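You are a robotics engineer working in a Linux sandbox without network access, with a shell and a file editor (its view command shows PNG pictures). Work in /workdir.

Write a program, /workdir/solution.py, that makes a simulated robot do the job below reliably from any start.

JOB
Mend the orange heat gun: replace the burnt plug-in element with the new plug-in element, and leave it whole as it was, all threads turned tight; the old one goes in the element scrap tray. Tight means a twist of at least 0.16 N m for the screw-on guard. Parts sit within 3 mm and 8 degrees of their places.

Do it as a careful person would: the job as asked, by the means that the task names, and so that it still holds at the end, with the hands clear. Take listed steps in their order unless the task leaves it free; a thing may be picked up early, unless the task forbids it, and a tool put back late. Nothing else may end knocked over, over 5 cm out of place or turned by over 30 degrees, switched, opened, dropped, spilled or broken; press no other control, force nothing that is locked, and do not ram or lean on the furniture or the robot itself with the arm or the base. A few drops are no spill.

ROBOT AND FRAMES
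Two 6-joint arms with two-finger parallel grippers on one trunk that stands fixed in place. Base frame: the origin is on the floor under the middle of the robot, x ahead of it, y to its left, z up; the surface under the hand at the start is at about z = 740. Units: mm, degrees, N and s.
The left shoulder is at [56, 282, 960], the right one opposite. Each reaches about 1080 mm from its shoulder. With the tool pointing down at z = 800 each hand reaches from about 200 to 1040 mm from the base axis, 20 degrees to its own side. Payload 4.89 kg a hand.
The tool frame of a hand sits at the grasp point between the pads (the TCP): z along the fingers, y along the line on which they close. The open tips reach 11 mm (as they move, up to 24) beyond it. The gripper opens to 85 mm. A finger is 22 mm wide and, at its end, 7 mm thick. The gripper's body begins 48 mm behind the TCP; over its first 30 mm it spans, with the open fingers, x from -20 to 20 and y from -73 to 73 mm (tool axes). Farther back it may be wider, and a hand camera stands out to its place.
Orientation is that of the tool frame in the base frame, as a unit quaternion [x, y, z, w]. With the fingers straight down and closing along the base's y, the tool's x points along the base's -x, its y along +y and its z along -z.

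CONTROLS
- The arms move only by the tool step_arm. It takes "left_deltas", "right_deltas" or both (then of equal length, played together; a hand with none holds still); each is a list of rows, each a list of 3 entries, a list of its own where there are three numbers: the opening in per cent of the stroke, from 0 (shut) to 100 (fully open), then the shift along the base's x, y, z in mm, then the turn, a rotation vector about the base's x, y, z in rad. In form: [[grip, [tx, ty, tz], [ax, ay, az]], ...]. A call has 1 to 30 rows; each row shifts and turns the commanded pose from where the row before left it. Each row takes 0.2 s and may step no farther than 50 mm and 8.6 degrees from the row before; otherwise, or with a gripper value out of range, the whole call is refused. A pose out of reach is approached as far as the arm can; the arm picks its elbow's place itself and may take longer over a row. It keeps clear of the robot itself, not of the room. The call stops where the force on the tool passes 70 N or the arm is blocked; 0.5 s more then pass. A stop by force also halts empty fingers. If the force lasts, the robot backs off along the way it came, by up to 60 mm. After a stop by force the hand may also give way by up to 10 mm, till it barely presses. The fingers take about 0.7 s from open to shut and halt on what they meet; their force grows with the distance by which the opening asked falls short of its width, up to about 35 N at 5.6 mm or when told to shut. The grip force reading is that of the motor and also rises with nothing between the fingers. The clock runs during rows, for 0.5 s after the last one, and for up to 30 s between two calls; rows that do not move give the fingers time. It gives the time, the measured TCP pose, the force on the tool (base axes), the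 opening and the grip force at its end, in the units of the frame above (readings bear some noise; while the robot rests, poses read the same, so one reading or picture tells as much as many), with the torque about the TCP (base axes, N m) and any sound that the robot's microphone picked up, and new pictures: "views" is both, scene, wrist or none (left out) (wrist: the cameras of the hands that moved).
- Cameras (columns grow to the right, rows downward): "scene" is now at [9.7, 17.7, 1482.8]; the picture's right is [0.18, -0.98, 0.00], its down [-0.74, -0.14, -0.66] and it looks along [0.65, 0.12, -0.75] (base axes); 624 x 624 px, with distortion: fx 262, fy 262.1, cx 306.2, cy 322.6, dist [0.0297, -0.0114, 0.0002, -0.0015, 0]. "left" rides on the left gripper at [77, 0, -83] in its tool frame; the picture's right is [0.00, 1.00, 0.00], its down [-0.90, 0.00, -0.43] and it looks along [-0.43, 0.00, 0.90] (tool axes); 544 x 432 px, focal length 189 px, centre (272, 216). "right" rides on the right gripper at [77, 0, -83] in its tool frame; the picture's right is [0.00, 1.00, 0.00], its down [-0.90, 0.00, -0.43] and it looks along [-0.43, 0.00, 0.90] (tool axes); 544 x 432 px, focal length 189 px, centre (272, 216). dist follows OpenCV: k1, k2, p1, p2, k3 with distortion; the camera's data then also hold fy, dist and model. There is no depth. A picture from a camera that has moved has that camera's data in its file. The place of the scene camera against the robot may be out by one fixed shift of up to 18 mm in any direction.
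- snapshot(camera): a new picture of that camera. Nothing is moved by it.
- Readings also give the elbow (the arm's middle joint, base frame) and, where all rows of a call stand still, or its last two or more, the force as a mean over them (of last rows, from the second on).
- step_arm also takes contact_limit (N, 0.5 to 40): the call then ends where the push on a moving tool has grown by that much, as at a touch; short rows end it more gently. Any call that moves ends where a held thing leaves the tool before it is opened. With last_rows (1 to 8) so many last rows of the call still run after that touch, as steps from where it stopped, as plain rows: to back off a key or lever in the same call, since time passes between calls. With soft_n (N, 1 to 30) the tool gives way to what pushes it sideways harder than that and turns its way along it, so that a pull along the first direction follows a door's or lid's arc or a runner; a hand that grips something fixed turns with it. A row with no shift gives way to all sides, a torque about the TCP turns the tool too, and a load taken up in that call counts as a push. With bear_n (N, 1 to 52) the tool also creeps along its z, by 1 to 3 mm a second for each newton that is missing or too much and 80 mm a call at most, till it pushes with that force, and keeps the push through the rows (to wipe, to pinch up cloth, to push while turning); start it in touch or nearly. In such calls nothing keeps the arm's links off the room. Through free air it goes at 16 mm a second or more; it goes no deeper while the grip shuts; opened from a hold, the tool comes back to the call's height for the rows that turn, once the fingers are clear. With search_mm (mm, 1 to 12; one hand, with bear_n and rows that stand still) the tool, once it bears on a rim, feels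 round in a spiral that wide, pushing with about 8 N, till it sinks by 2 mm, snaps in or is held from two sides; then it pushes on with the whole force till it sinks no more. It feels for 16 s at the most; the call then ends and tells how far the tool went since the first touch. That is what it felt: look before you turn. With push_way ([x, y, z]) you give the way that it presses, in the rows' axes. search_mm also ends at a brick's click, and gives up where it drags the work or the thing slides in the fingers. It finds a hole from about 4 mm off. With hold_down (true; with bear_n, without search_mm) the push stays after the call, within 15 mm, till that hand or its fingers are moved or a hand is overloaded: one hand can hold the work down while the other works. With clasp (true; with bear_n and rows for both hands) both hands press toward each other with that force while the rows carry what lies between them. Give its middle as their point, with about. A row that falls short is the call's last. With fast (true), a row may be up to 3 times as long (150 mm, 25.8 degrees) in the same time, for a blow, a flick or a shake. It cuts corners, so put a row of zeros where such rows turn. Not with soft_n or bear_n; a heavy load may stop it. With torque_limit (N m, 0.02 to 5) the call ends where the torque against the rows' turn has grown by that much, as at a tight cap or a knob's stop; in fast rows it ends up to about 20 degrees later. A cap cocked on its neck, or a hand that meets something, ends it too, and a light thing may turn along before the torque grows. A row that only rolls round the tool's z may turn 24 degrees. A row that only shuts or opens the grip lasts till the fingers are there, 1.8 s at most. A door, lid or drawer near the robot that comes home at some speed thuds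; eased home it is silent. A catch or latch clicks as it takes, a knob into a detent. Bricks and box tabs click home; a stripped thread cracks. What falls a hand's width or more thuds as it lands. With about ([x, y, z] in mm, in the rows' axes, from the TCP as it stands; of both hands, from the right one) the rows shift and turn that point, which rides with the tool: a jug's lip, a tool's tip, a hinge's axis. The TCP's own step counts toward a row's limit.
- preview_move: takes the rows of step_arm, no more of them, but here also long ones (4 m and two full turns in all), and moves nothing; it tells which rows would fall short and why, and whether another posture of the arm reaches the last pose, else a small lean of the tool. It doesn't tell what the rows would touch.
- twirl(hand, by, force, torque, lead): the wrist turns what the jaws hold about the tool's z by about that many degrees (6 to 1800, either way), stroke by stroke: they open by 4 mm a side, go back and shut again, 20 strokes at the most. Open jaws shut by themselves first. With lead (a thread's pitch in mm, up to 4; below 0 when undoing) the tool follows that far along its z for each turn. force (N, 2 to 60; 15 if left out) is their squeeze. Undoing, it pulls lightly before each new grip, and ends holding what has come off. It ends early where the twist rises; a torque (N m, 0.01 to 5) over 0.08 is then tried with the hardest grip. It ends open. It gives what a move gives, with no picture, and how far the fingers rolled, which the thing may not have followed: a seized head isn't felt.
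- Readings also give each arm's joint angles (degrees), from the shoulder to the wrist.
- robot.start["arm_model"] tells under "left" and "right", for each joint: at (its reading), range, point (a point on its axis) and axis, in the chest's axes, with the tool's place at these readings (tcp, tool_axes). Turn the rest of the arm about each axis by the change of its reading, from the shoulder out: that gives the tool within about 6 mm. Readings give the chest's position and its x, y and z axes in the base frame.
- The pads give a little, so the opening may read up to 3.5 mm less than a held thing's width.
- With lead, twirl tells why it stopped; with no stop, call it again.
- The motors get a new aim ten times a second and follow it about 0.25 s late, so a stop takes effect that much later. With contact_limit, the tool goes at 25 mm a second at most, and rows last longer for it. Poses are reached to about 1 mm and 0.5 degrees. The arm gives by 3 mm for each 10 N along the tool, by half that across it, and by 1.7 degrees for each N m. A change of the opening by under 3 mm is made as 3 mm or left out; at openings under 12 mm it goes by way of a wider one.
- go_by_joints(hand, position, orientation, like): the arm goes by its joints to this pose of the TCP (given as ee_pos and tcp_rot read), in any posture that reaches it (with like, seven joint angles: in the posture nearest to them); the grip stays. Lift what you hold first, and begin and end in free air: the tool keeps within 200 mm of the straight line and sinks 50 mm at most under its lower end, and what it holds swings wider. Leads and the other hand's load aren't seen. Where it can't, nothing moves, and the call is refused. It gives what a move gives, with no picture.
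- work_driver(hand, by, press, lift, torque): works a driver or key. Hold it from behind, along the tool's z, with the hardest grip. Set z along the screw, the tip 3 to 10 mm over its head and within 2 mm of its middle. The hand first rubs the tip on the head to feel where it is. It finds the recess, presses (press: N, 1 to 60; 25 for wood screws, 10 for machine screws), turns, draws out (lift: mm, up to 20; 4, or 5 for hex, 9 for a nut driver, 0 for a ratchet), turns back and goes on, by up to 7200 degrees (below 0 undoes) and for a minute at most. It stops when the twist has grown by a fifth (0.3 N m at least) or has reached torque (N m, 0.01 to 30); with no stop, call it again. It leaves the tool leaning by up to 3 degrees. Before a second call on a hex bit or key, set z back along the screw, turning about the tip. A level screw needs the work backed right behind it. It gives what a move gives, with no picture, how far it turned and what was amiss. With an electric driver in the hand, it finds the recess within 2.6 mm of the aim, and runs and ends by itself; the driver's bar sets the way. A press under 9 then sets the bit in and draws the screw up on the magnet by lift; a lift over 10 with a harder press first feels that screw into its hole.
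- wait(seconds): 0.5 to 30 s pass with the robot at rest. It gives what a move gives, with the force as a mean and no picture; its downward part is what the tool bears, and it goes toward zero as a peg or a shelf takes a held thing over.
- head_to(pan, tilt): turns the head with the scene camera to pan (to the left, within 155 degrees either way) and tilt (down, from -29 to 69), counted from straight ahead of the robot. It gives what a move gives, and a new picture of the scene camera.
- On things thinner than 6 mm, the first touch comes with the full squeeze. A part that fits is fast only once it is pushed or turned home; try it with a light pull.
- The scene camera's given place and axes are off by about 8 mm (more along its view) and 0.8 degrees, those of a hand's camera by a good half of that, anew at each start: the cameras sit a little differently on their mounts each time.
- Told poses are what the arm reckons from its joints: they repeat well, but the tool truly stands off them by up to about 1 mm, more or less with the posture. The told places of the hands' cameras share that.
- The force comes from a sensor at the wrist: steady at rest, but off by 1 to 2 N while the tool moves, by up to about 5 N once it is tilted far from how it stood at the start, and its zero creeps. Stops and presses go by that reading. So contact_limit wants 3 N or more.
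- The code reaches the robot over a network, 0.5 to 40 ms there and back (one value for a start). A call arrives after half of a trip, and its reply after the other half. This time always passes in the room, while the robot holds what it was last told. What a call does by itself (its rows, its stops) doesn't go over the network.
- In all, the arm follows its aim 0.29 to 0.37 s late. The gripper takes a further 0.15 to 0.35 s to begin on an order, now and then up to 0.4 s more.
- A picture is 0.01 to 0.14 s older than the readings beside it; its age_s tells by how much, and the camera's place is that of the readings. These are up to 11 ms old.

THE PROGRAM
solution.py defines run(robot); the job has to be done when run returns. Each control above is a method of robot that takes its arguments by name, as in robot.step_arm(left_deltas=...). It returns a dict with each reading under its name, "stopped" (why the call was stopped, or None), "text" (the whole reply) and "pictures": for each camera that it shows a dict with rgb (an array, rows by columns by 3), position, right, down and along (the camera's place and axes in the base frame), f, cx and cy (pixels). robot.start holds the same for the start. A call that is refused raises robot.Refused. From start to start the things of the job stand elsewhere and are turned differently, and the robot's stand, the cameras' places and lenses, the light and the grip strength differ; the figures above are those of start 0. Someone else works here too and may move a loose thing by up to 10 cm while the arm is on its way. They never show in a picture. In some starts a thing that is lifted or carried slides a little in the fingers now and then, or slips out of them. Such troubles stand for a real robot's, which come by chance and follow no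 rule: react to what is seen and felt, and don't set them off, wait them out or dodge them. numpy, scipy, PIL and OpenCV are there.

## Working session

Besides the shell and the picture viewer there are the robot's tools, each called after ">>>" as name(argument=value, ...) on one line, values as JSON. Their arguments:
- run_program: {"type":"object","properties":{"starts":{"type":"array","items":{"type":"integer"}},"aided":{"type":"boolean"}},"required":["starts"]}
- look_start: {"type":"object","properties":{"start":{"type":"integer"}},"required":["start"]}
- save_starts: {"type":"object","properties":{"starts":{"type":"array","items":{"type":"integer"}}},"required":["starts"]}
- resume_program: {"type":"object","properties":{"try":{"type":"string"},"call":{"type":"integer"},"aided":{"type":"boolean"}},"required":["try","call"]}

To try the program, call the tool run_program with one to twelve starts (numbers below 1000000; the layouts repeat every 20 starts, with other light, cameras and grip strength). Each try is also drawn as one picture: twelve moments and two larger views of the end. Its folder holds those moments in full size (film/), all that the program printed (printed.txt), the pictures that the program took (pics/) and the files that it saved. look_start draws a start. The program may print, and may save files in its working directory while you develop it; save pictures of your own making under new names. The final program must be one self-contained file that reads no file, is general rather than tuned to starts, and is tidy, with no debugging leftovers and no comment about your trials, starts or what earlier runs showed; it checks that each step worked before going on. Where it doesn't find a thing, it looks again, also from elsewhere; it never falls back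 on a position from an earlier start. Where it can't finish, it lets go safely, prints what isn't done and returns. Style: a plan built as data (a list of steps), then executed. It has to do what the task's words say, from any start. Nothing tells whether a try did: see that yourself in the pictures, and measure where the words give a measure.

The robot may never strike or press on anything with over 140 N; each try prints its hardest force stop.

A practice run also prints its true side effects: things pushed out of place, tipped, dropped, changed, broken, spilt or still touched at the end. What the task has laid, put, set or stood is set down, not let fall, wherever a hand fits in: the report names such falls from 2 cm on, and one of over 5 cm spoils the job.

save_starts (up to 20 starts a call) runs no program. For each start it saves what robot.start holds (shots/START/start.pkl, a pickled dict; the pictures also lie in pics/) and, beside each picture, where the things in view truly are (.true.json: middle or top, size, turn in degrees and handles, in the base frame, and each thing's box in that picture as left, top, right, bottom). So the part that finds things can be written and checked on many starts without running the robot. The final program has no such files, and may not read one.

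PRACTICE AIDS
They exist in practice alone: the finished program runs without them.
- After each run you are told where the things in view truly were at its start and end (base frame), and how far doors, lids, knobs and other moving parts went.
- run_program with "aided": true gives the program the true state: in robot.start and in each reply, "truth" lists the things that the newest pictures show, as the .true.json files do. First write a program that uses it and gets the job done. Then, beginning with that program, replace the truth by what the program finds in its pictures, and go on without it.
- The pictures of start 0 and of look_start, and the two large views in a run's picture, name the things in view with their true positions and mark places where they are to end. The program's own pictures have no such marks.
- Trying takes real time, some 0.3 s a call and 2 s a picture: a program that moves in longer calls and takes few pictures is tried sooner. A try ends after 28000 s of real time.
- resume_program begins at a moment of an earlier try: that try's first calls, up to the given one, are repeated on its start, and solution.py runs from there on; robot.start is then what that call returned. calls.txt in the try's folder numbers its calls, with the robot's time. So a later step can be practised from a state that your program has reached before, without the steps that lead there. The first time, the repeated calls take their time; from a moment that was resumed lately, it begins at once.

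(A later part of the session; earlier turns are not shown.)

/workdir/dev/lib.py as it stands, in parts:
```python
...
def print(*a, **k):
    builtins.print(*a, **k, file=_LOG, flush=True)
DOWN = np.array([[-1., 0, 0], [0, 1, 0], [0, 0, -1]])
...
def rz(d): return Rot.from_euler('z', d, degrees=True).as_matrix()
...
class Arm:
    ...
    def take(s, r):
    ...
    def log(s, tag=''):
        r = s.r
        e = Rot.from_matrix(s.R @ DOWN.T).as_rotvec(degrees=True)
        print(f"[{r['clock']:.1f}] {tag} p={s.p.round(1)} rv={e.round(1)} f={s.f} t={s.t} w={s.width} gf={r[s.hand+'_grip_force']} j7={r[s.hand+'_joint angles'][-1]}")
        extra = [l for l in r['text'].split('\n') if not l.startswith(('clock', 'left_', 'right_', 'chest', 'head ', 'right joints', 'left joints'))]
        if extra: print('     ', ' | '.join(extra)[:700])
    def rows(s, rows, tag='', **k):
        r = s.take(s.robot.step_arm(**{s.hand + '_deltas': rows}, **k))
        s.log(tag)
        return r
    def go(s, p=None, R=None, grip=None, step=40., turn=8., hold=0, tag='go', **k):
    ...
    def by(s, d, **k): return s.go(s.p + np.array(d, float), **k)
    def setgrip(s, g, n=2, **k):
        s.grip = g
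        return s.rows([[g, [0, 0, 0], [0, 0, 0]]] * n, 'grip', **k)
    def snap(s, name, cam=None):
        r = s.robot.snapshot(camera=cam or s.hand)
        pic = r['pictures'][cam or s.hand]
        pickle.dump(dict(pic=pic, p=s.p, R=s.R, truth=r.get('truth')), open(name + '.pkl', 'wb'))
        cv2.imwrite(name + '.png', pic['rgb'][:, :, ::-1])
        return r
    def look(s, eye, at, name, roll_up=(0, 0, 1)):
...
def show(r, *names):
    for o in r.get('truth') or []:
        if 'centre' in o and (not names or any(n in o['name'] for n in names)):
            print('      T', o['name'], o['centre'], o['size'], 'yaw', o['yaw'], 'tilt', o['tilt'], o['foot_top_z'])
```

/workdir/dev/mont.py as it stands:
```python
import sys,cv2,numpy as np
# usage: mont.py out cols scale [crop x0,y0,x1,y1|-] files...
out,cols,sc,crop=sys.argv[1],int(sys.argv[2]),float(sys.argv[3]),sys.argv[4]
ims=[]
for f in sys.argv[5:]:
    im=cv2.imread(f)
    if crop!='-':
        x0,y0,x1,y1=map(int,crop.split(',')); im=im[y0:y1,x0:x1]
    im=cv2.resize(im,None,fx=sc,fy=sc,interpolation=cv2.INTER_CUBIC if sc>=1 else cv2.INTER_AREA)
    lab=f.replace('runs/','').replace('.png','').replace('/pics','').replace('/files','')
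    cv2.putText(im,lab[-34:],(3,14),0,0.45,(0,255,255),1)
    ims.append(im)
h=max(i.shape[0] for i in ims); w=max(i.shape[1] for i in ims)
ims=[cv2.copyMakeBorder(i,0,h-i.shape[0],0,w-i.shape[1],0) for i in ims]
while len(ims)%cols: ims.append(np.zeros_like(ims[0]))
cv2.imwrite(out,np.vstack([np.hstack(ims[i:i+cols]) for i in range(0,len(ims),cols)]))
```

```bash
cd /workdir; d=$(ls -d runs/* | tail -1); echo $d; cut -c1-400 $d/log.txt; tail -3 $d/calls.txt; python3 dev/mont.py pics/b.png 3 1.6 122,60,422,380 $d/{u0,up,away}.png
```

```text
runs/007_start0
[133.3] twirl p=[601.1 119.8 942. ] rv=[ 0.5  0.4 90.2] f=[1.1 0.2 0.3] t=[-0.01  0.16 -0.01] w=64.8 gf=0.1 j7=-55.5
      fingers rolled: -360.0 | strokes: 4
      T flanged outlet tube [600.0, 119.0, 931.0] [48.0, 48.0, 98.0] yaw -90.0 tilt 0 [882.0, 980.0]
      T screw-on guard [601.0, 120.0, 903.0] [62.0, 62.0, 55.0] yaw -90.0 tilt 0 [876.0, 931.0]
      T stripped gun body [601.0, 185.0, 815.0] [202.0, 72.0, 134.0] yaw -90.0 tilt 0 [748.0, 882.0]
[169.2] twirl p=[600.9 120.5 949.1] rv=[ 0.3  0.1 90.4] f=[ 0.3  0.2 -0.3] t=[-0.03  0.04  0.  ] w=52.1 gf=34.9 j7=-55.6
      fingers rolled: -360.0 | strokes: 4 | stopped: it has come off its thread and is still held
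      T flanged outlet tube [600.0, 120.0, 931.0] [48.0, 48.0, 98.0] yaw -90.0 tilt 0 [882.0, 980.0]
      T screw-on guard [601.0, 120.0, 910.0] [62.0, 62.0, 55.0] yaw -89.0 tilt 0 [883.0, 938.0]
      T stripped gun body [601.0, 185.0, 815.0] [202.0, 72.0, 134.0] yaw -90.0 tilt 0 [748.0, 882.0]
[170.3] grip p=[600.9 120.5 949.1] rv=[ 0.3  0.1 90.4] f=[ 0.4  0.2 -0.2] t=[-0.03  0.05  0.  ] w=52.1 gf=34.9 j7=-55.6
[171.2] go p=[600.8 120.6 957.7] rv=[ 0.3  0.1 90.4] f=[ 0.2  0.5 -0.4] t=[-0.06  0.02 -0.02] w=52.1 gf=34.7 j7=-55.6
      T flanged outlet tube [600.0, 120.0, 931.0] [48.0, 48.0, 98.0] yaw -90.0 tilt 0 [882.0, 980.0]
      T screw-on guard [601.0, 120.0, 919.0] [62.0, 62.0, 55.0] yaw -89.0 tilt 0 [891.0, 946.0]
[172.2] go p=[601.1 120.4 965. ] rv=[ 0.3  0.1 90.4] f=[ 0.7  0.4 -0.6] t=[-0.06  0.1  -0.01] w=52.1 gf=34.9 j7=-55.6
      T flanged outlet tube [600.0, 120.0, 931.0] [48.0, 48.0, 98.0] yaw -90.0 tilt 0 [882.0, 980.0]
      T screw-on guard [601.0, 120.0, 926.0] [62.0, 62.0, 55.0] yaw -89.0 tilt 0 [899.0, 954.0]
[173.2] go p=[600.9 120.3 973.7] rv=[ 0.3  0.1 90.4] f=[ 0.3 -0.3 -0.6] t=[ 0.05  0.03 -0.02] w=52.1 gf=35.0 j7=-55.6
      T flanged outlet tube [600.0, 120.0, 931.0] [48.0, 48.0, 98.0] yaw -90.0 tilt 0 [882.0, 980.0]
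      T screw-on guard [601.0, 120.0, 935.0] [62.0, 62.0, 55.0] yaw -89.0 tilt 0 [907.0, 962.0]
[177.6] go p=[ 599.6  119.9 1064.8] rv=[ 0.3  0.1 89.8] f=[ 0.7  0.9 -0.2] t=[-0.13  0.09 -0.02] w=52.1 gf=34.6 j7=-55.1
      T flanged outlet tube [600.0, 120.0, 931.0] [48.0, 48.0, 98.0] yaw -90.0 tilt 0 [882.0, 980.0]
      T mica sleeve [600.0, 120.0, 903.0] [42.0, 42.0, 35.0] yaw -90.0 tilt 0 [885.0, 920.0]
      T new plug-in element [680.0, -50.0, 788.0] [31.0, 31.0, 90.0] yaw -90.0 tilt 0 [743.0, 833.0]
      T screw-on guard [599.0, 119.0, 1026.0] [62.0, 62.0, 55.0] yaw -90.0 tilt 0 [998.0, 1053.0]
      T wide nozzle [451.0, 60.0, 769.0] [56.0, 41.0, 58.0] yaw -90.0 tilt 0 [740.0, 798.0]
      T stripped gun body [601.0, 185.0, 815.0] [202.0, 72.0, 134.0] yaw -90.0 tilt 0 [748.0, 882.0]
      T hot end leaflet [788.0, 509.0, 873.0] [420.0, 193.0, 265.0] yaw -83.0 tilt 0 [740.0, 1005.0]
      T element scrap tray [518.0, -163.0, 757.0] [150.0, 120.0, 35.0] yaw -95.0 tilt 0 [740.0, 775.0]
[179.1] go p=[ 450.4  139.6 1065. ] rv=[ 0.  -0.4 90.2] f=[ 0.4 -0.1 -0.8] t=[0.02 0.05 0.  ] w=51.4 gf=34.4 j7=-46.4
      T flanged outlet tube [600.0, 119.0, 931.0] [48.0, 48.0, 98.0] yaw -90.0 tilt 0 [882.0, 980.0]
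      T mica sleeve [601.0, 120.0, 902.0] [42.0, 42.0, 35.0] yaw -90.0 tilt 0 [885.0, 920.0]
      T new plug-in element [680.0, -50.0, 788.0] [31.0, 31.0, 90.0] yaw -90.0 tilt 0 [743.0, 833.0]
      T screw-on guard [450.0, 139.0, 1026.0] [62.0, 62.0, 55.0] yaw -85.0 tilt 0 [999.0, 1054.0]
      T wide nozzle [451.0, 60.0, 769.0] [56.0, 41.0, 58.0] yaw -90.0 tilt 0 [740.0, 798.0]
      T burnt plug-in element [601.0, 120.0, 917.0] [31.0, 31.0, 90.0] yaw -90.0 tilt 0 [872.0, 962.0]
      T stripped gun body [601.0, 185.0, 815.0] [202.0, 72.0, 134.0] yaw -90.0 tilt 0 [748.0, 882.0]
      T hot end leaflet [788.0, 509.0, 873.0] [420.0, 193.0, 265.0] yaw -83.0 tilt 0 [740.0, 1005.0]
      T element scrap tray [518.0, -163.0, 757.0] [150.0, 120.0, 35.0] yaw -95.0 tilt 0 [740.0, 775.0]
66 179.1 s step_arm
67 179.1 s snapshot
68 179.1 s snapshot
```

View /workdir/pics/b.png

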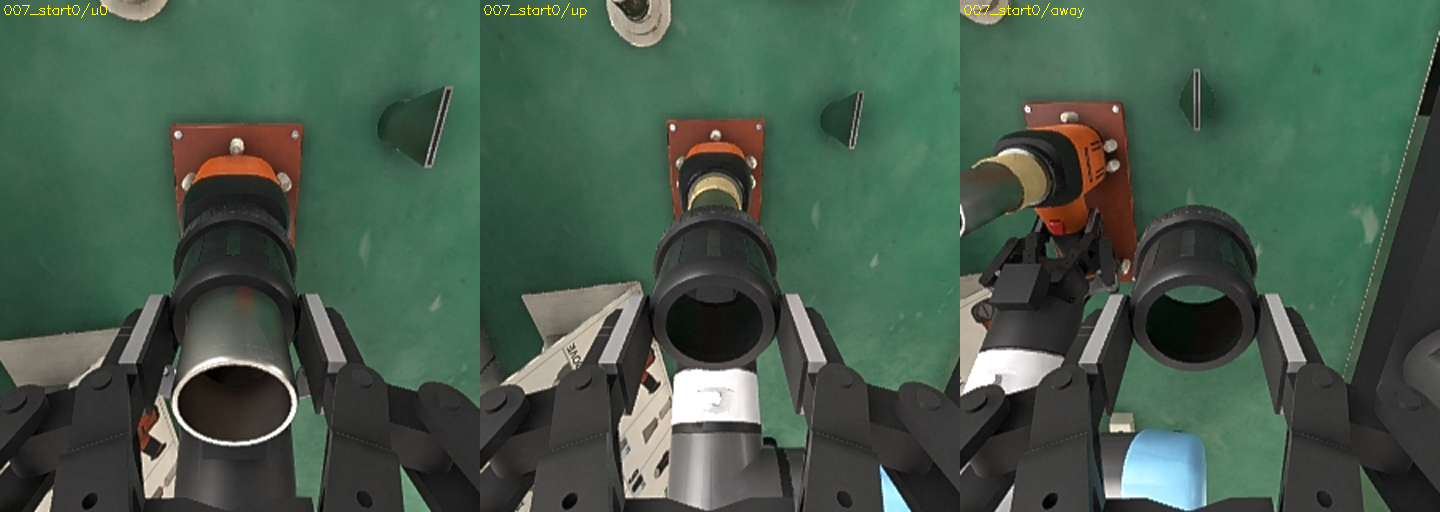

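```bash
cd /workdir; cat > dev/e7.py <<'EOF'
def run(robot):
    L, A = Arm(robot, 'left'), Arm(robot, 'right')
    gx, gy = 600, 120
    R = rz(90) @ DOWN
    A.grip = 0
    A.go([380, 60, 1065], R)
    A.go([380, 60, 822], R, hold=1)
    A.by([0, 0, -30], contact_limit=4)
    A.setgrip(100, 2)
    A.by([0, 0, 60]); show(A.snap('parked'), 'guard')
    A.go([380, 60, 1050], R)
    A.go([gx, gy, 1030], R, hold=1, grip=70); A.snap('top1')
    A.go([gx, gy, 965], R, hold=1)
    A.setgrip(0, 2); A.snap('held')
    for i in range(4):
        A.by([0, 0, 3], hold=2); show(A.snap('u%d' % i), 'tube', 'sleeve', 'body')
    A.go([gx, gy, 1075], R, contact_limit=6); show(A.snap('up'), 'tube', 'sleeve', 'burnt')
    A.go([450, -20, 1075], R)
    A.go([450, -20, 838], R, hold=1)
    A.by([0, 0, -30], contact_limit=4)
    A.setgrip(100, 2)
    A.by([0, 0, 60]); show(A.snap('parked2'), 'tube', 'sleeve')
    A.go([450, -20, 1050], R)
    A.go([gx, gy, 1010], R, hold=1); A.snap('top2')
    A.go([gx, gy - 70, 1000], R, hold=1); A.snap('top3')
    A.go([gx - 70, gy, 1000], DOWN, hold=1); A.snap('top4')
    A.go([gx, gy, 1010], R, hold=1, grip=70)
    A.go([gx, gy, 955], R, hold=1)
    A.setgrip(0, 2); A.snap('held2')
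    L.grip = 0; L.by([0, 0, -4])
    for i in range(8):
        A.by([0, 0, 3], hold=2); show(A.snap('v%d' % i), 'burnt', 'body')
    A.by([0, 0, 60]); show(A.snap('out'), 'burnt', 'body')
EOF
cat dev/lib.py dev/e7.py > solution.py
```

```text
(no output)
```

>>> resume_program(try="007_start0", call=66, aided=true)

```text
start 0: the program ran to its end; ended at 238 s after 58 calls; force stops 0; side effects: rg body is still touched; rg burnt is still touched; picture: runs/008_start0/film.png
truly, at the start (base frame, mm): flanged outlet tube middle [600.0, 120.0, 931.0], turned -90.0 degrees; new plug-in element middle [680.0, -50.0, 788.0], turned -90.0 degrees; screw-on guard middle [600.0, 120.0, 899.0], turned -90.0 degrees; wide nozzle middle [600.0, 120.0, 991.0], turned -90.0 degrees; element scrap tray top [518.0, -163.0, 744.0], turned -95.0 degrees; element scrap tray middle [518.0, -163.0, 757.0], turned -95.0 degrees
truly, at the end (base frame, mm): flanged outlet tube middle [449.0, -19.0, 789.0], turned -90.0 degrees; mica sleeve middle [449.0, -20.0, 760.0], turned -90.0 degrees; new plug-in element middle [680.0, -50.0, 788.0], turned -90.0 degrees; screw-on guard middle [380.0, 60.0, 767.0], turned -90.0 degrees; wide nozzle middle [451.0, 60.0, 769.0], turned -90.0 degrees; burnt plug-in element middle [600.0, 120.0, 1001.0], turned -90.0 degrees; element scrap tray top [518.0, -163.0, 744.0], turned -95.0 degrees; stripped gun body middle [601.0, 185.0, 815.0], turned -90.0 degrees; hot end leaflet middle [788.0, 509.0, 873.0], turned -83.0 degrees; element scrap tray middle [518.0, -163.0, 757.0], turned -95.0 degrees
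```

```bash
cd /workdir; d=$(ls -d runs/* | tail -1); echo $d; cut -c1-150 $d/log.txt | sed 's/ t=\[[^]]*\]//; s/ gf=.*//'; tail -3 $d/calls.txt; python3 dev/mont.py pics/b.png 4 1.4 132,60,412,380 $d/{parked,top1,up,parked2,top2,top4,held2,out}.png
```

```text
runs/008_start0
[180.3] go p=[ 380.2   60.  1065.1] rv=[ 0.  -0.3 90.2] f=[ 0.7  0.3 -0.7] w=52.1
[182.6] go p=[380.2  60.1 822.1] rv=[-0.1  0.3 89.7] f=[0.3 0.5 0. ] w=52.1
[184.2] go p=[380.8  60.5 806.4] rv=[-0.1  0.3 89.7] f=[0.3 0.6 0.7] w=52.1
      stopped in row 1 (right hand): the force on the tool changed by as much as was asked; the commanded pose now lies on the row's line, as far alon
[185.9] grip p=[380.8  60.5 806.4] rv=[-0.1  0.3 89.7] f=[0.3 0.3 0.3] w=84.7
[186.9] go p=[380.4  60.3 866.2] rv=[ 0.   0.1 89.7] f=[0.2 0.1 0. ] w=85.0
      T screw-on guard [380.0, 60.0, 767.0] [62.0, 62.0, 55.0] yaw -90.0 tilt 0 [740.0, 795.0]
[188.6] go p=[ 380.    58.9 1051.1] rv=[ 0.  -0.1 90.2] f=[ 0.7  0.3 -0.3] w=85.0
[190.7] go p=[ 600.2  120.9 1028.6] rv=[ 0.1 -0.1 90.2] f=[-0.3 -0.1  0. ] w=59.8
[192.0] go p=[599.5 120.  965.6] rv=[-0.5  0.1 89.7] f=[0.9 0.4 0.1] w=59.8
[193.6] grip p=[599.5 120.  965.7] rv=[-0.5  0.1 89.7] f=[0.8 0.7 0.3] w=36.0
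[194.9] go p=[599.8 119.7 968.7] rv=[-0.5  0.1 89.7] f=[ 0.7  0.5 -1. ] w=36.0
      T flanged outlet tube [600.0, 120.0, 934.0] [48.0, 48.0, 98.0] yaw -90.0 tilt 1 [885.0, 983.0]
      T mica sleeve [600.0, 120.0, 906.0] [42.0, 42.0, 35.0] yaw -90.0 tilt 1 [888.0, 923.0]
      T stripped gun body [601.0, 185.0, 815.0] [202.0, 72.0, 134.0] yaw -90.0 tilt 0 [748.0, 882.0]
[196.2] go p=[599.8 119.9 971.5] rv=[-0.5  0.1 89.7] f=[ 0.6  0.3 -1. ] w=36.0
      T flanged outlet tube [600.0, 120.0, 937.0] [48.0, 48.0, 98.0] yaw -90.0 tilt 1 [888.0, 986.0]
      T mica sleeve [600.0, 120.0, 908.0] [42.0, 42.0, 35.0] yaw -90.0 tilt 1 [891.0, 926.0]
      T stripped gun body [601.0, 185.0, 815.0] [202.0, 72.0, 134.0] yaw -90.0 tilt 0 [748.0, 882.0]
[197.5] go p=[599.7 119.7 974.9] rv=[-0.5  0.1 89.7] f=[ 0.3  0.4 -0.5] w=36.0
      T flanged outlet tube [600.0, 119.0, 940.0] [48.0, 48.0, 98.0] yaw -90.0 tilt 1 [891.0, 990.0]
      T mica sleeve [600.0, 120.0, 912.0] [42.0, 42.0, 35.0] yaw -90.0 tilt 1 [894.0, 930.0]
      T stripped gun body [601.0, 185.0, 815.0] [202.0, 72.0, 134.0] yaw -90.0 tilt 0 [748.0, 882.0]
[198.8] go p=[599.8 119.7 977.7] rv=[-0.5  0.1 89.7] f=[ 0.5  0.3 -1.2] w=36.0
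      T flanged outlet tube [600.0, 119.0, 943.0] [48.0, 48.0, 98.0] yaw -90.0 tilt 1 [894.0, 992.0]
      T mica sleeve [600.0, 120.0, 915.0] [42.0, 42.0, 35.0] yaw -90.0 tilt 1 [897.0, 932.0]
      T stripped gun body [601.0, 185.0, 815.0] [202.0, 72.0, 134.0] yaw -90.0 tilt 0 [748.0, 882.0]
[203.3] go p=[ 600.1  119.8 1075.1] rv=[ 0.3  0.3 90.2] f=[ 0.   0.5 -0.6] w=36.0
      T flanged outlet tube [600.0, 120.0, 1041.0] [48.0, 48.0, 98.0] yaw -89.0 tilt 0 [991.0, 1090.0]
      T mica sleeve [600.0, 120.0, 1012.0] [42.0, 42.0, 35.0] yaw -89.0 tilt 0 [994.0, 1030.0]
      T burnt plug-in element [601.0, 120.0, 917.0] [31.0, 31.0, 90.0] yaw -90.0 tilt 0 [872.0, 962.0]
[205.2] go p=[ 450.7  -19.9 1074.6] rv=[-0.1  0.1 90.2] f=[ 0.5  0.5 -0.3] w=36.0
[207.3] go p=[449.4 -19.5 838.5] rv=[ 0.1 -0.3 89.7] f=[ 0.8  0.7 -0.8] w=36.0
[208.8] go p=[449.4 -18.9 823.4] rv=[ 0.1 -0.3 89.7] f=[0.8 0.4 0.5] w=36.0
      stopped in row 1 (right hand): the force on the tool changed by as much as was asked; the commanded pose now lies on the row's line, as far alon
[210.5] grip p=[449.3 -19.  823.3] rv=[ 0.1 -0.3 89.7] f=[ 0.6  0.2 -0.1] w=85.0
[211.6] go p=[449.5 -20.1 884. ] rv=[ 0.1 -0.3 89.7] f=[0.5 0.7 0.1] w=85.0
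      T flanged outlet tube [449.0, -19.0, 789.0] [48.0, 48.0, 98.0] yaw -90.0 tilt 0 [740.0, 838.0]
      T mica sleeve [449.0, -20.0, 760.0] [42.0, 42.0, 35.0] yaw -90.0 tilt 0 [743.0, 778.0]
[213.3] go p=[ 449.8  -19.8 1049.8] rv=[-0.1  0.3 90.2] f=[ 0.3  0.2 -0.2] w=85.0
[215.3] go p=[ 599.8  120.5 1009.2] rv=[ 0.  -0.1 90.2] f=[ 0.2  0.2 -0.4] w=85.0
[216.6] go p=[ 600.2   49.7 1000.8] rv=[ 0.1 -0.3 89.7] f=[ 0.9  0.1 -0.2] w=85.0
[219.9] go p=[529.1 120.9 999.8] rv=[0.  0.  0.5] f=[ 0.8 -0.4  0.2] w=85.0
[223.2] go p=[ 600.   118.7 1010.5] rv=[ 0.1  0.4 89.8] f=[0.6 0.9 0.3] w=59.1
[224.4] go p=[600.  120.9 954.7] rv=[-0.4 -0.1 89.8] f=[ 1.  -0.6  1.1] w=59.1
[226.1] grip p=[600.1 120.7 954.8] rv=[-0.4 -0.1 89.8] f=[ 2.1 -0.8  1.1] w=29.0
[227.0] go p=[600.2 190.2 814.8] rv=[-24.3 -23.6 -87.5] f=[-3.1 -0.2 10.3] w=48.6
      heard: pop
[228.2] go p=[599.9 120.4 957.8] rv=[-0.4 -0.3 89.8] f=[ 1.9 -0.3 -0.3] w=29.0
      T burnt plug-in element [600.0, 120.0, 920.0] [31.0, 31.0, 90.0] yaw -90.0 tilt 0 [875.0, 965.0]
      T stripped gun body [601.0, 185.0, 815.0] [202.0, 72.0, 134.0] yaw -90.0 tilt 0 [748.0, 882.0]
[229.5] go p=[599.8 120.8 960.8] rv=[-0.4 -0.3 89.8] f=[ 0.8 -0.2 -0.7] w=29.0
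      T burnt plug-in element [600.0, 120.0, 923.0] [31.0, 31.0, 90.0] yaw -90.0 tilt 0 [878.0, 968.0]
      T stripped gun body [601.0, 185.0, 815.0] [202.0, 72.0, 134.0] yaw -90.0 tilt 0 [748.0, 882.0]
[230.8] go p=[599.8 120.8 963.9] rv=[-0.3 -0.1 89.8] f=[ 0.5 -0.1 -1. ] w=29.0
      T burnt plug-in element [600.0, 120.0, 926.0] [31.0, 31.0, 90.0] yaw -90.0 tilt 0 [881.0, 971.0]
      T stripped gun body [601.0, 185.0, 815.0] [202.0, 72.0, 134.0] yaw -90.0 tilt 0 [748.0, 882.0]
[232.1] go p=[599.9 120.7 966.6] rv=[-0.3 -0.1 89.8] f=[ 0.5 -0.1 -0.8] w=29.0
      T burnt plug-in element [600.0, 120.0, 929.0] [31.0, 31.0, 90.0] yaw -90.0 tilt 0 [884.0, 974.0]
      T stripped gun body [601.0, 185.0, 815.0] [202.0, 72.0, 134.0] yaw -90.0 tilt 0 [748.0, 882.0]
[233.3] go p=[599.8 120.9 969.3] rv=[-0.3 -0.1 89.8] f=[ 0.5  0.2 -0.6] w=29.0
      T burnt plug-in element [600.0, 120.0, 932.0] [31.0, 31.0, 90.0] yaw -90.0 tilt 0 [887.0, 977.0]
      T stripped gun body [601.0, 185.0, 815.0] [202.0, 72.0, 134.0] yaw -90.0 tilt 0 [748.0, 882.0]
[234.6] go p=[599.7 120.9 972.7] rv=[-0.3 -0.1 89.8] f=[ 0.2 -0.1 -0.4] w=29.0
      T burnt plug-in element [600.0, 120.0, 935.0] [31.0, 31.0, 90.0] yaw -90.0 tilt 0 [890.0, 980.0]
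      T stripped gun body [601.0, 185.0, 815.0] [202.0, 72.0, 134.0] yaw -90.0 tilt 0 [748.0, 882.0]
[235.9] go p=[599.6 120.7 975.6] rv=[-0.3 -0.1 89.8] f=[ 0.4  0.  -0.7] w=29.0
      T burnt plug-in element [600.0, 120.0, 938.0] [31.0, 31.0, 90.0] yaw -90.0 tilt 0 [893.0, 983.0]
      T stripped gun body [601.0, 185.0, 815.0] [202.0, 72.0, 134.0] yaw -90.0 tilt 0 [748.0, 882.0]
[237.2] go p=[600.5 120.9 978.6] rv=[-0.3 -0.1 89.8] f=[ 0.5 -0.1 -0.3] w=29.0
      T burnt plug-in element [601.0, 120.0, 941.0] [31.0, 31.0, 90.0] yaw -90.0 tilt 0 [896.0, 986.0]
      T stripped gun body [601.0, 185.0, 815.0] [202.0, 72.0, 134.0] yaw -90.0 tilt 0 [748.0, 882.0]
[238.3] go p=[ 600.4  120.8 1039.2] rv=[-0.3 -0.1 89.8] f=[ 0.3  0.1 -1.3] w=29.0
      T burnt plug-in element [600.0, 120.0, 1001.0] [31.0, 31.0, 90.0] yaw -90.0 tilt 0 [956.0, 1046.0]
      T stripped gun body [601.0, 185.0, 815.0] [202.0, 72.0, 134.0] yaw -90.0 tilt 0 [748.0, 882.0]
122 237.2 s snapshot
123 238.3 s step_arm
124 238.3 s snapshot
```

View /workdir/pics/b.png

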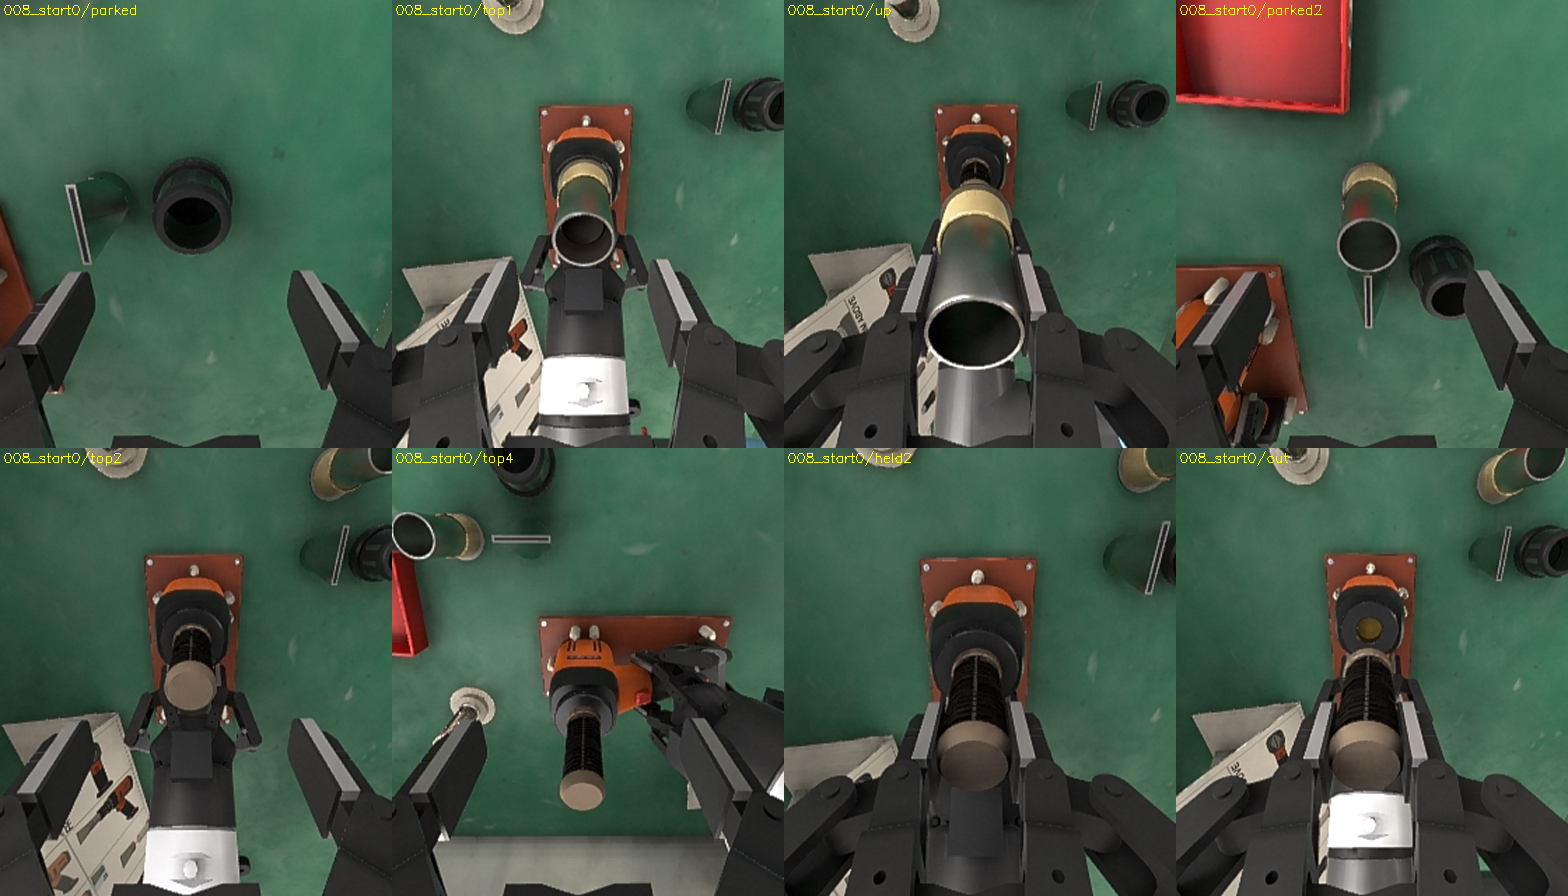

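```bash
cd /workdir; python3 - <<'EOF'
s=open('dev/lib.py').read()
a=s.index('        print(f"[{r'); b=s.index("        extra =")
s=s[:a]+'''        print(f"[{r['clock']:.0f}] {tag} p={s.p.round(1).tolist()} rv={e.round(1).tolist()} f={s.f.tolist()} w={s.width}".replace(', ', ' '))\n'''+s[b:]
s=s.replace("if extra: print('     ', ' | '.join(extra)[:700])","if extra: print('     ', ' | '.join(extra).replace(\"the force on the tool changed by as much as was asked; the commanded pose now lies on the row's line, as far along as the tool got\", 'TOUCH')[:500])")
s=s.replace("print('      T', o['name'], o['centre'], o['size'], 'yaw', o['yaw'], 'tilt', o['tilt'], o['foot_top_z'])","print('      T', o['name'][:12], *[int(v) for v in o['centre']], 'yaw', o['yaw'], 'tilt', o['tilt'], *o['foot_top_z'])")
open('dev/lib.py','w').write(s)
EOF
cat > dev/e8.py <<'EOF'
def run(robot):
    L, A = Arm(robot, 'left'), Arm(robot, 'right')
    gx, gy = 600, 120
    R = rz(90) @ DOWN
    A.grip = 0
    A.go([518, -163, 1040], R)
    A.go([518, -163, 842], R, hold=1)
    A.by([0, 0, -30], contact_limit=4)
    A.setgrip(60, 2)
    A.by([0, 0, 60]); show(A.snap('tray'), 'burnt')
    A.look([400, -250, 890], [518, -163, 790], 'bside')
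    A.go([518, -163, 1000], R)
    A.go([gx, gy - 30, 1000], R); A.go([gx, gy, 930], R, hold=1); A.snap('socket')
    A.go([gx, gy, 1000], R)
    A.go([680, -50, 1000], R); A.go([680, -50, 880], R, hold=1); A.snap('new')
    A.go([680, -50, 826], R, hold=1)
    A.setgrip(0, 2); A.snap('held')
    for i in range(2):
        A.by([0, 0, 4], hold=2); show(A.snap('v%d' % i), 'new')
    A.go([680, -50, 1000], R); show(A.snap('out'), 'new')
    A.go([gx + 0.5, gy, 1000], R); A.go([gx + 0.5, gy, 972], R, hold=2); show(A.snap('over'), 'new', 'body')
    A.by([0, 0, -25], contact_limit=4); show(A.snap('touch'), 'new', 'body')
    for i in range(6):
        A.by([0, 0, -2], hold=2); show(A.snap('w%d' % i), 'new')
EOF
cat dev/lib.py dev/e8.py > solution.py
```

```text
(no output)
```

>>> resume_program(try="008_start0", call=123, aided=true)

```text
start 0: the program ran to its end; ended at 282 s after 42 calls; force stops 0; side effects: rg body is still touched; rg new is still touched; picture: runs/009_start0/film.png
truly, at the start (base frame, mm): flanged outlet tube middle [600.0, 120.0, 931.0], turned -90.0 degrees; new plug-in element middle [680.0, -50.0, 788.0], turned -90.0 degrees; screw-on guard middle [600.0, 120.0, 899.0], turned -90.0 degrees; wide nozzle middle [600.0, 120.0, 991.0], turned -90.0 degrees; element scrap tray top [518.0, -163.0, 744.0], turned -95.0 degrees; element scrap tray middle [518.0, -163.0, 757.0], turned -95.0 degrees
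truly, at the end (base frame, mm): flanged outlet tube middle [449.0, -20.0, 789.0], turned -90.0 degrees; mica sleeve middle [448.0, -20.0, 760.0], turned -90.0 degrees; new plug-in element middle [601.0, 120.0, 917.0], turned -90.0 degrees; screw-on guard middle [380.0, 60.0, 767.0], turned -86.0 degrees; wide nozzle middle [451.0, 60.0, 769.0], turned -90.0 degrees; burnt plug-in element middle [518.0, -163.0, 789.0], turned -89.0 degrees; element scrap tray top [518.0, -163.0, 744.0], turned -95.0 degrees; stripped gun body middle [600.0, 185.0, 815.0], turned -90.0 degrees; element scrap tray middle [518.0, -163.0, 757.0], turned -95.0 degrees; hot end leaflet middle [788.0, 509.0, 873.0], turned -83.0 degrees
```

```bash
cd /workdir; d=$(ls -d runs/* | tail -1); echo $d; cat $d/log.txt; tail -3 $d/calls.txt; python3 dev/mont.py pics/b.png 4 1.4 132,60,412,380 $d/{tray,bside,socket,new,held,out,over,w5}.png
```

```text
runs/009_start0
[243] go p=[518.2 -162.8 1039.8] rv=[-0.1 0.1 90.2] f=[0.7 -0.3 -0.5] w=29.0
[245] go p=[518.2 -162.6 841.4] rv=[0.3 -0.3 90.2] f=[0.7 0.1 -0.6] w=29.0
[247] go p=[517.9 -162.6 826.6] rv=[0.3 -0.3 90.1] f=[0.2 0.1 1.8] w=29.0
      stopped in row 1 (right hand): TOUCH
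[248] grip p=[518.4 -162.4 826.6] rv=[0.3 -0.3 90.1] f=[0.0 0.1 0.3] w=50.8
[249] go p=[518.0 -162.6 886.5] rv=[0.3 -0.3 90.1] f=[0.4 0.5 -0.3] w=50.8
      T burnt plug-i 518 -163 789 yaw -89.0 tilt 0 744.0 834.0
[252] go p=[487.1 -185.8 857.1] rv=[9.4 -29.0 35.5] f=[0.7 0.0 -0.1] w=50.8
[254] go p=[518.6 -162.0 1000.1] rv=[0.4 0.1 90.2] f=[0.2 -0.4 -0.4] w=50.8
[256] go p=[599.3 89.6 999.7] rv=[0.0 0.0 90.2] f=[0.8 -0.1 0.0] w=50.8
[258] go p=[600.0 120.1 930.5] rv=[-0.4 0.3 89.6] f=[0.1 0.0 0.0] w=50.8
[259] go p=[600.4 120.2 1000.3] rv=[0.1 -0.1 90.2] f=[0.8 0.2 -0.1] w=50.8
[260] go p=[679.7 -50.0 1000.1] rv=[0.3 -0.3 90.2] f=[1.0 0.0 -0.1] w=50.8
[262] go p=[680.2 -49.9 879.3] rv=[-0.3 0.3 89.7] f=[0.1 0.3 -0.3] w=50.8
[263] go p=[680.3 -49.8 826.0] rv=[0.3 -0.1 90.2] f=[0.5 -0.4 -0.1] w=50.8
[265] grip p=[680.3 -50.5 826.1] rv=[0.3 -0.1 90.2] f=[0.7 0.1 -0.3] w=29.0
[266] go p=[680.5 -50.3 830.1] rv=[0.3 -0.1 90.2] f=[0.8 0.1 -1.4] w=29.0
      T new plug-in  680 -50 792 yaw -90.0 tilt 0 747.0 837.0
[268] go p=[680.2 -50.5 834.6] rv=[0.4 -0.1 90.2] f=[1.2 -0.1 -0.4] w=29.0
      T new plug-in  680 -50 797 yaw -90.0 tilt 0 751.0 842.0
[270] go p=[680.0 -49.6 1000.0] rv=[-0.3 0.0 90.2] f=[1.1 -0.4 -0.7] w=29.0
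      T new plug-in  680 -50 962 yaw -90.0 tilt 0 917.0 1007.0
[271] go p=[600.1 120.2 999.7] rv=[0.0 -0.1 89.8] f=[0.7 -0.4 0.1] w=29.0
[272] go p=[600.9 119.1 972.3] rv=[0.0 -0.3 89.7] f=[0.1 -0.1 -0.1] w=29.0
      T new plug-in  601 119 934 yaw -91.0 tilt 0 889.0 979.0
      T stripped gun 601 185 815 yaw -90.0 tilt 0 748.0 882.0
[274] go p=[600.8 119.5 956.1] rv=[0.0 -0.4 89.7] f=[0.6 0.0 1.4] w=29.0
      stopped in row 1 (right hand): TOUCH
      T new plug-in  601 120 918 yaw -90.0 tilt 0 873.0 963.0
      T stripped gun 601 185 815 yaw -90.0 tilt 0 748.0 882.0
[275] go p=[600.8 119.6 956.1] rv=[0.0 -0.3 89.7] f=[-0.4 0.0 3.7] w=29.0
      T new plug-in  601 120 918 yaw -90.0 tilt 0 873.0 963.0
[277] go p=[600.9 119.8 956.1] rv=[0.0 -0.4 89.7] f=[-0.1 -0.7 7.9] w=29.0
      T new plug-in  601 120 918 yaw -90.0 tilt 0 873.0 963.0
[278] go p=[601.0 120.0 956.0] rv=[0.0 -0.4 89.8] f=[-1.3 -1.1 11.5] w=29.0
      T new plug-in  601 120 918 yaw -90.0 tilt 0 873.0 963.0
[279] go p=[601.0 119.7 956.0] rv=[0.1 -0.4 89.8] f=[-1.1 0.9 14.9] w=29.0
      T new plug-in  601 120 918 yaw -90.0 tilt 0 873.0 963.0
[280] go p=[601.0 120.0 955.9] rv=[0.0 -0.3 89.8] f=[-0.7 -1.5 19.1] w=29.0
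      T new plug-in  601 120 918 yaw -90.0 tilt 0 873.0 963.0
[282] go p=[600.6 120.2 955.0] rv=[0.0 -0.3 89.8] f=[-3.2 0.3 22.2] w=29.0
      heard: snap
      T new plug-in  601 120 917 yaw -90.0 tilt 0 872.0 962.0
163 280.5 s snapshot
164 281.7 s step_arm
165 281.7 s snapshot
```

View /workdir/pics/b.png

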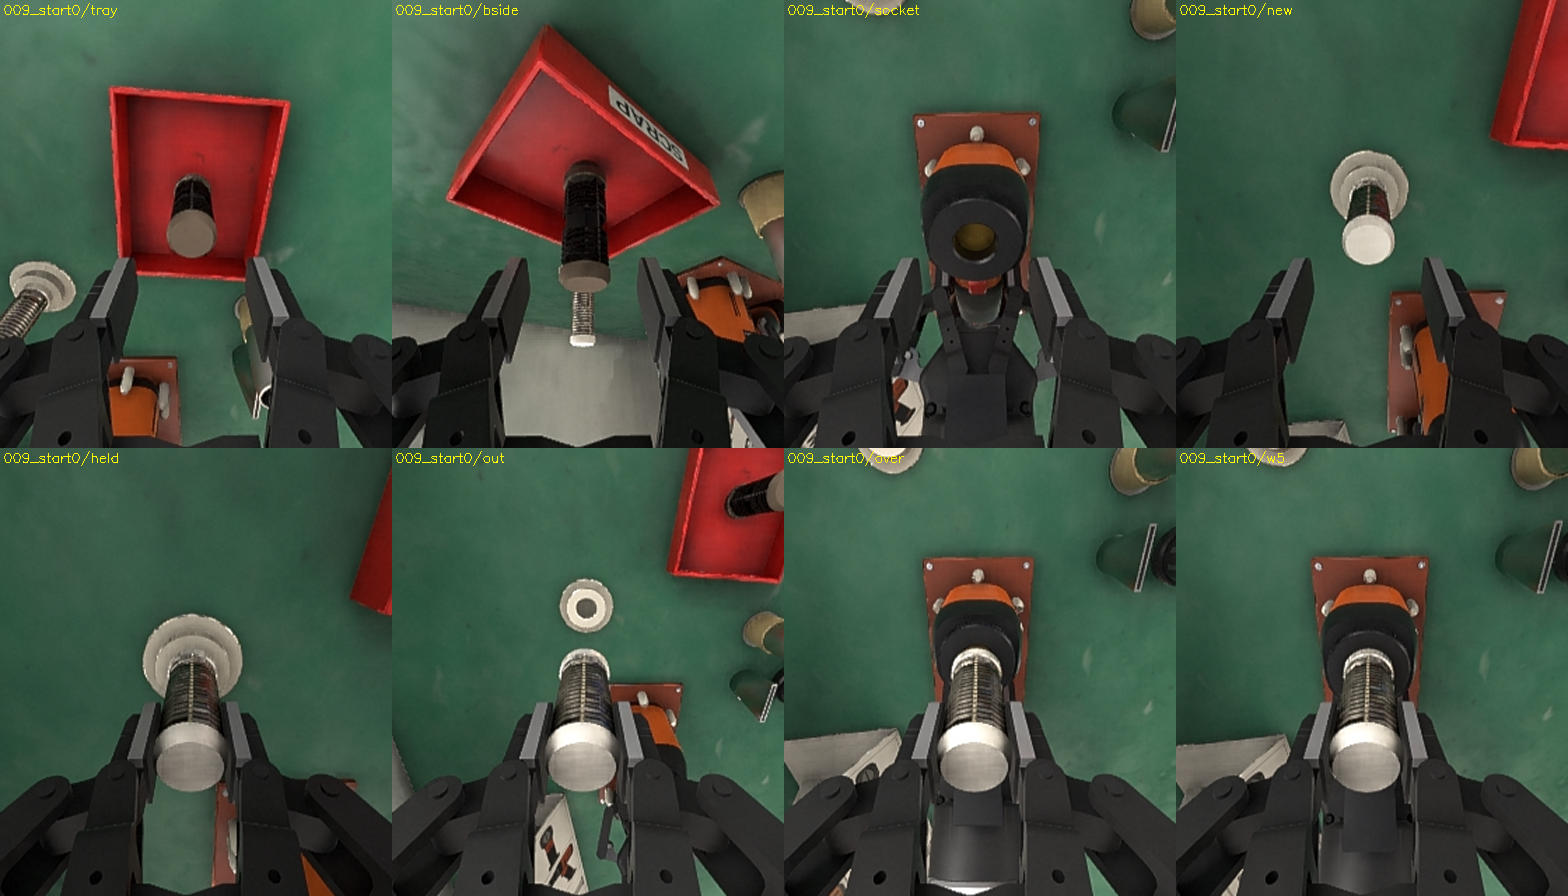

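```bash
cd /workdir; cat > dev/e9.py <<'EOF'
def run(robot):
    L, A = Arm(robot, 'left'), Arm(robot, 'right')
    gx, gy = 600.5, 120
    R = rz(90) @ DOWN
    A.grip = 0
    A.by([0, 0, 11], hold=1)
    A.by([0, 0, 1], hold=2)
    A.setgrip(70, 2)
    A.go([gx, gy, 1020], R, hold=1); show(A.snap('new'), 'new')
    A.go([449, -20, 1020], R); A.go([449, -20, 823], R, hold=1); A.setgrip(0, 2)
    A.go([449, -20, 1075], R); A.go([gx, gy, 1075], R); A.go([gx, gy, 1052], R, hold=2); show(A.snap('over'), 'tube', 'new')
    A.by([0, 0, -100], contact_limit=4); show(A.snap('touch'), 'tube', 'sleeve')
    A.setgrip(70, 2); show(A.snap('rel'), 'tube', 'sleeve')
    A.go([gx, gy, 1040], R, grip=90)
    A.go([380, 60, 1040], R); A.go([380, 60, 804], R, hold=1); A.setgrip(0, 2)
    A.go([380, 60, 1065], R); A.go([gx, gy, 1065], R); A.go([gx, gy, 1052], R, hold=2); show(A.snap('over2'), 'guard')
    A.by([0, 0, -125], contact_limit=4); show(A.snap('touch2'), 'guard', 'sleeve')
    for i in range(6):
        r = A.take(robot.twirl(hand='right', by=360, force=20, lead=2, torque=0.25)); A.log('twirl')
        show(A.snap('t%d' % i), 'guard', 'body')
        if 'stopped' in r['text']: break
    print({k: v for k, v in r.items() if not k.startswith(('left', 'right', 'text', 'truth', 'chest'))})
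EOF
cat dev/lib.py dev/e9.py > solution.py
```

```text
(no output)
```

>>> resume_program(try="009_start0", call=164, aided=true)

```text
start 0: the program ran to its end; ended at 407 s after 32 calls; force stops 0; side effects: rg body is still touched; picture: runs/010_start0/film.png
truly, at the start (base frame, mm): flanged outlet tube middle [600.0, 120.0, 931.0], turned -90.0 degrees; new plug-in element middle [680.0, -50.0, 788.0], turned -90.0 degrees; screw-on guard middle [600.0, 120.0, 899.0], turned -90.0 degrees; wide nozzle middle [600.0, 120.0, 991.0], turned -90.0 degrees; element scrap tray top [518.0, -163.0, 744.0], turned -95.0 degrees; element scrap tray middle [518.0, -163.0, 757.0], turned -95.0 degrees
truly, at the end (base frame, mm): flanged outlet tube middle [600.0, 120.0, 931.0], turned -90.0 degrees; mica sleeve middle [601.0, 120.0, 903.0], turned -90.0 degrees; new plug-in element middle [601.0, 120.0, 917.0], turned -98.0 degrees; screw-on guard middle [601.0, 120.0, 900.0], turned -80.0 degrees; wide nozzle middle [451.0, 60.0, 769.0], turned -90.0 degrees; burnt plug-in element middle [518.0, -163.0, 789.0], turned -81.0 degrees; element scrap tray top [518.0, -163.0, 744.0], turned -95.0 degrees; stripped gun body middle [601.0, 185.0, 815.0], turned -90.0 degrees; element scrap tray middle [518.0, -163.0, 757.0], turned -95.0 degrees; hot end leaflet middle [788.0, 509.0, 873.0], turned -83.0 degrees
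```

```bash
cd /workdir; d=$(ls -d runs/* | tail -1); echo $d; grep -v " go " $d/log.txt; tail -3 $d/calls.txt; python3 dev/mont.py pics/b.png 5 1.1 132,60,412,380 $d/{new,over,rel,over2,touch2}.png
```

```text
runs/010_start0
[286] grip p=[600.9 119.8 956.1] rv=[-0.3 -0.1 89.8] f=[0.5 0.4 0.1] w=59.5
      T new plug-in  601 120 917 yaw -98.0 tilt 0 872.0 962.0
[292] grip p=[448.8 -19.9 823.5] rv=[0.0 -0.1 90.0] f=[0.3 0.1 0.7] w=36.0
      T flanged outl 601 120 1018 yaw -90.0 tilt 0 969.0 1067.0
      T new plug-in  601 120 917 yaw -98.0 tilt 0 872.0 962.0
      stopped in row 3 (right hand): TOUCH
      T flanged outl 600 120 931 yaw -90.0 tilt 0 882.0 980.0
      T mica sleeve 600 120 903 yaw -90.0 tilt 0 885.0 920.0
[303] grip p=[600.5 120.1 965.5] rv=[0.0 0.0 90.0] f=[0.8 -0.1 0.2] w=59.5
      T flanged outl 600 120 931 yaw -90.0 tilt 0 882.0 980.0
      T mica sleeve 600 120 903 yaw -90.0 tilt 0 885.0 920.0
[311] grip p=[380.2 59.8 804.6] rv=[0.1 0.3 90.0] f=[0.6 -0.3 -0.5] w=52.1
      T screw-on gua 601 121 1014 yaw -82.0 tilt 1 986.0 1042.0
      stopped in row 4 (right hand): TOUCH
      T mica sleeve 600 120 903 yaw -90.0 tilt 0 885.0 920.0
      T screw-on gua 601 120 906 yaw -82.0 tilt 0 878.0 933.0
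[341] twirl p=[600.8 120.2 940.7] rv=[-0.1 0.3 -90.3] f=[0.2 0.4 0.1] w=64.4
      fingers rolled: 360.0 | strokes: 3
      T screw-on gua 601 120 904 yaw -82.0 tilt 0 876.0 931.0
      T stripped gun 601 185 815 yaw -90.0 tilt 0 748.0 882.0
[370] twirl p=[600.8 120.3 939.6] rv=[-0.1 0.1 -90.0] f=[0.5 -0.1 -0.3] w=64.4
      fingers rolled: 360.0 | strokes: 3
      T screw-on gua 601 120 902 yaw -81.0 tilt 0 874.0 929.0
      T stripped gun 601 185 815 yaw -90.0 tilt 0 748.0 882.0
[407] twirl p=[601.4 120.1 938.4] rv=[0.1 -0.3 -28.7] f=[0.8 -0.3 0.0] w=64.8
      fingers rolled: 305.0 | strokes: 4 | stopped: the twist at the wrist rose to the torque asked for
      T screw-on gua 601 120 900 yaw -80.0 tilt 0 872.0 927.0
      T stripped gun 601 185 815 yaw -90.0 tilt 0 748.0 882.0
{'stopped': 'the twist at the wrist rose to the torque asked for', 'clock': 406.9, 'head pan, tilt': [10.5, 48.5], 'fingers rolled': 305.0, 'strokes': 4, 'pictures': {}}
194 369.8 s snapshot
195 406.9 s twirl
196 406.9 s snapshot
```

View /workdir/pics/b.png

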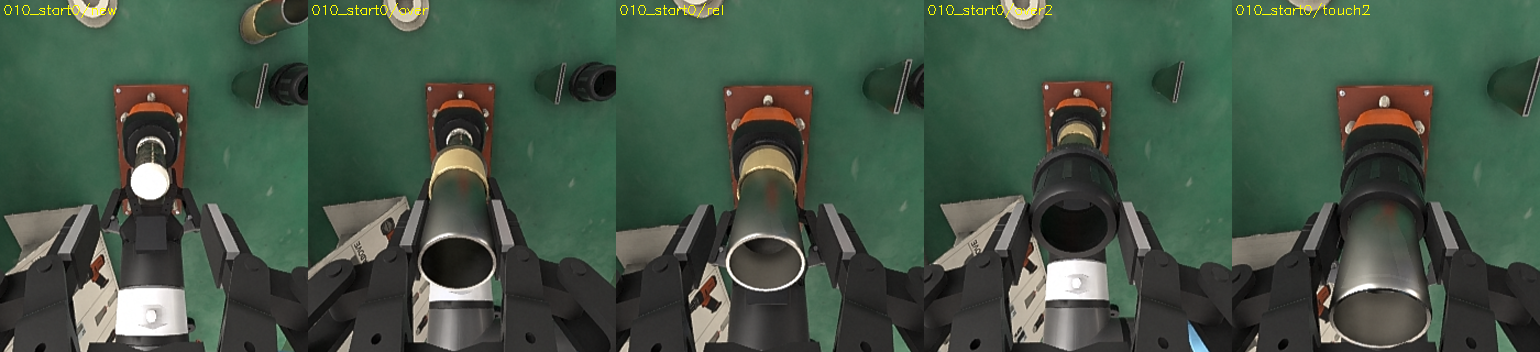

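```bash
cd /workdir; head -5 runs/010_start0/log.txt; cat > dev/e10.py <<'EOF'
def run(robot):
    L, A = Arm(robot, 'left'), Arm(robot, 'right')
    gx, gy = 600.5, 120
    R = rz(90) @ DOWN
    A.setgrip(0, 2)
    for i in range(6):
        A.rows([[0, [0, 0, 0], [0, 0, -0.01]]] + [[0, [0, 0, 0], [0, 0, 0]]] * 2, 'tw'); print('    tz', A.t)
    A.setgrip(90, 2)
    A.by([0, 0, 110]); show(A.snap('g'), 'guard', 'new')
    A.go([451, 60, 1040], R, grip=70); A.go([451, 60, 764.5], R, hold=1); A.setgrip(0, 2)
    A.go([451, 60, 1040], R); A.go([gx, gy, 1040], R); A.go([gx, gy, 1012], R, hold=2); show(A.snap('over'), 'tube', 'nozzle')
    A.by([0, 0, -40], contact_limit=4); show(A.snap('touch'), 'nozzle')
    for i in range(9):
        r = A.by([0, 0, -2], hold=2); show(A.snap('w%d' % i), 'nozzle')
        if 'heard' in r['text']: print(r['heard']); break
    A.setgrip(80, 2)
    A.by([0, 0, 100]); show(A.snap('end'))
    L.setgrip(85, 2)
    L.by(-100 * L.R[:, 2]); show(A.snap('end2'))
EOF
cat dev/lib.py dev/e10.py > solution.py
```

```text
[283] go p=[600.9 119.7 955.4] rv=[-0.3 -0.1 89.8] f=[0.3 1.6 0.4] w=28.7
[284] go p=[600.9 119.7 955.4] rv=[-0.3 -0.1 89.8] f=[0.6 0.5 -2.6] w=28.7
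[286] grip p=[600.9 119.8 956.1] rv=[-0.3 -0.1 89.8] f=[0.5 0.4 0.1] w=59.5
[287] go p=[600.8 119.6 1020.6] rv=[0.1 0.4 90.3] f=[0.3 -0.3 -0.3] w=59.5
      T new plug-in  601 120 917 yaw -98.0 tilt 0 872.0 962.0
```

>>> resume_program(try="010_start0", call=195, aided=true)

```text
start 0: the program ran to its end; ended at 452 s after 43 calls; force stops 0; side effects: none; picture: runs/011_start0/film.png
truly, at the start (base frame, mm): flanged outlet tube middle [600.0, 120.0, 931.0], turned -90.0 degrees; new plug-in element middle [680.0, -50.0, 788.0], turned -90.0 degrees; screw-on guard middle [600.0, 120.0, 899.0], turned -90.0 degrees; wide nozzle middle [600.0, 120.0, 991.0], turned -90.0 degrees; element scrap tray top [518.0, -163.0, 744.0], turned -95.0 degrees; element scrap tray middle [518.0, -163.0, 757.0], turned -95.0 degrees
truly, at the end (base frame, mm): flanged outlet tube middle [600.0, 120.0, 931.0], turned -86.0 degrees; mica sleeve middle [600.0, 120.0, 903.0], turned -83.0 degrees; screw-on guard middle [600.0, 120.0, 899.0], turned -80.0 degrees; wide nozzle middle [600.0, 119.0, 992.0], turned -98.0 degrees; burnt plug-in element middle [518.0, -163.0, 789.0], turned -81.0 degrees; element scrap tray top [518.0, -163.0, 744.0], turned -95.0 degrees; stripped gun body middle [600.0, 185.0, 815.0], turned -90.0 degrees; hot end leaflet middle [788.0, 509.0, 873.0], turned -83.0 degrees; guide pillar middle [605.0, 645.0, 777.0], turned -90.0 degrees; element scrap tray middle [518.0, -163.0, 757.0], turned -95.0 degrees
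```

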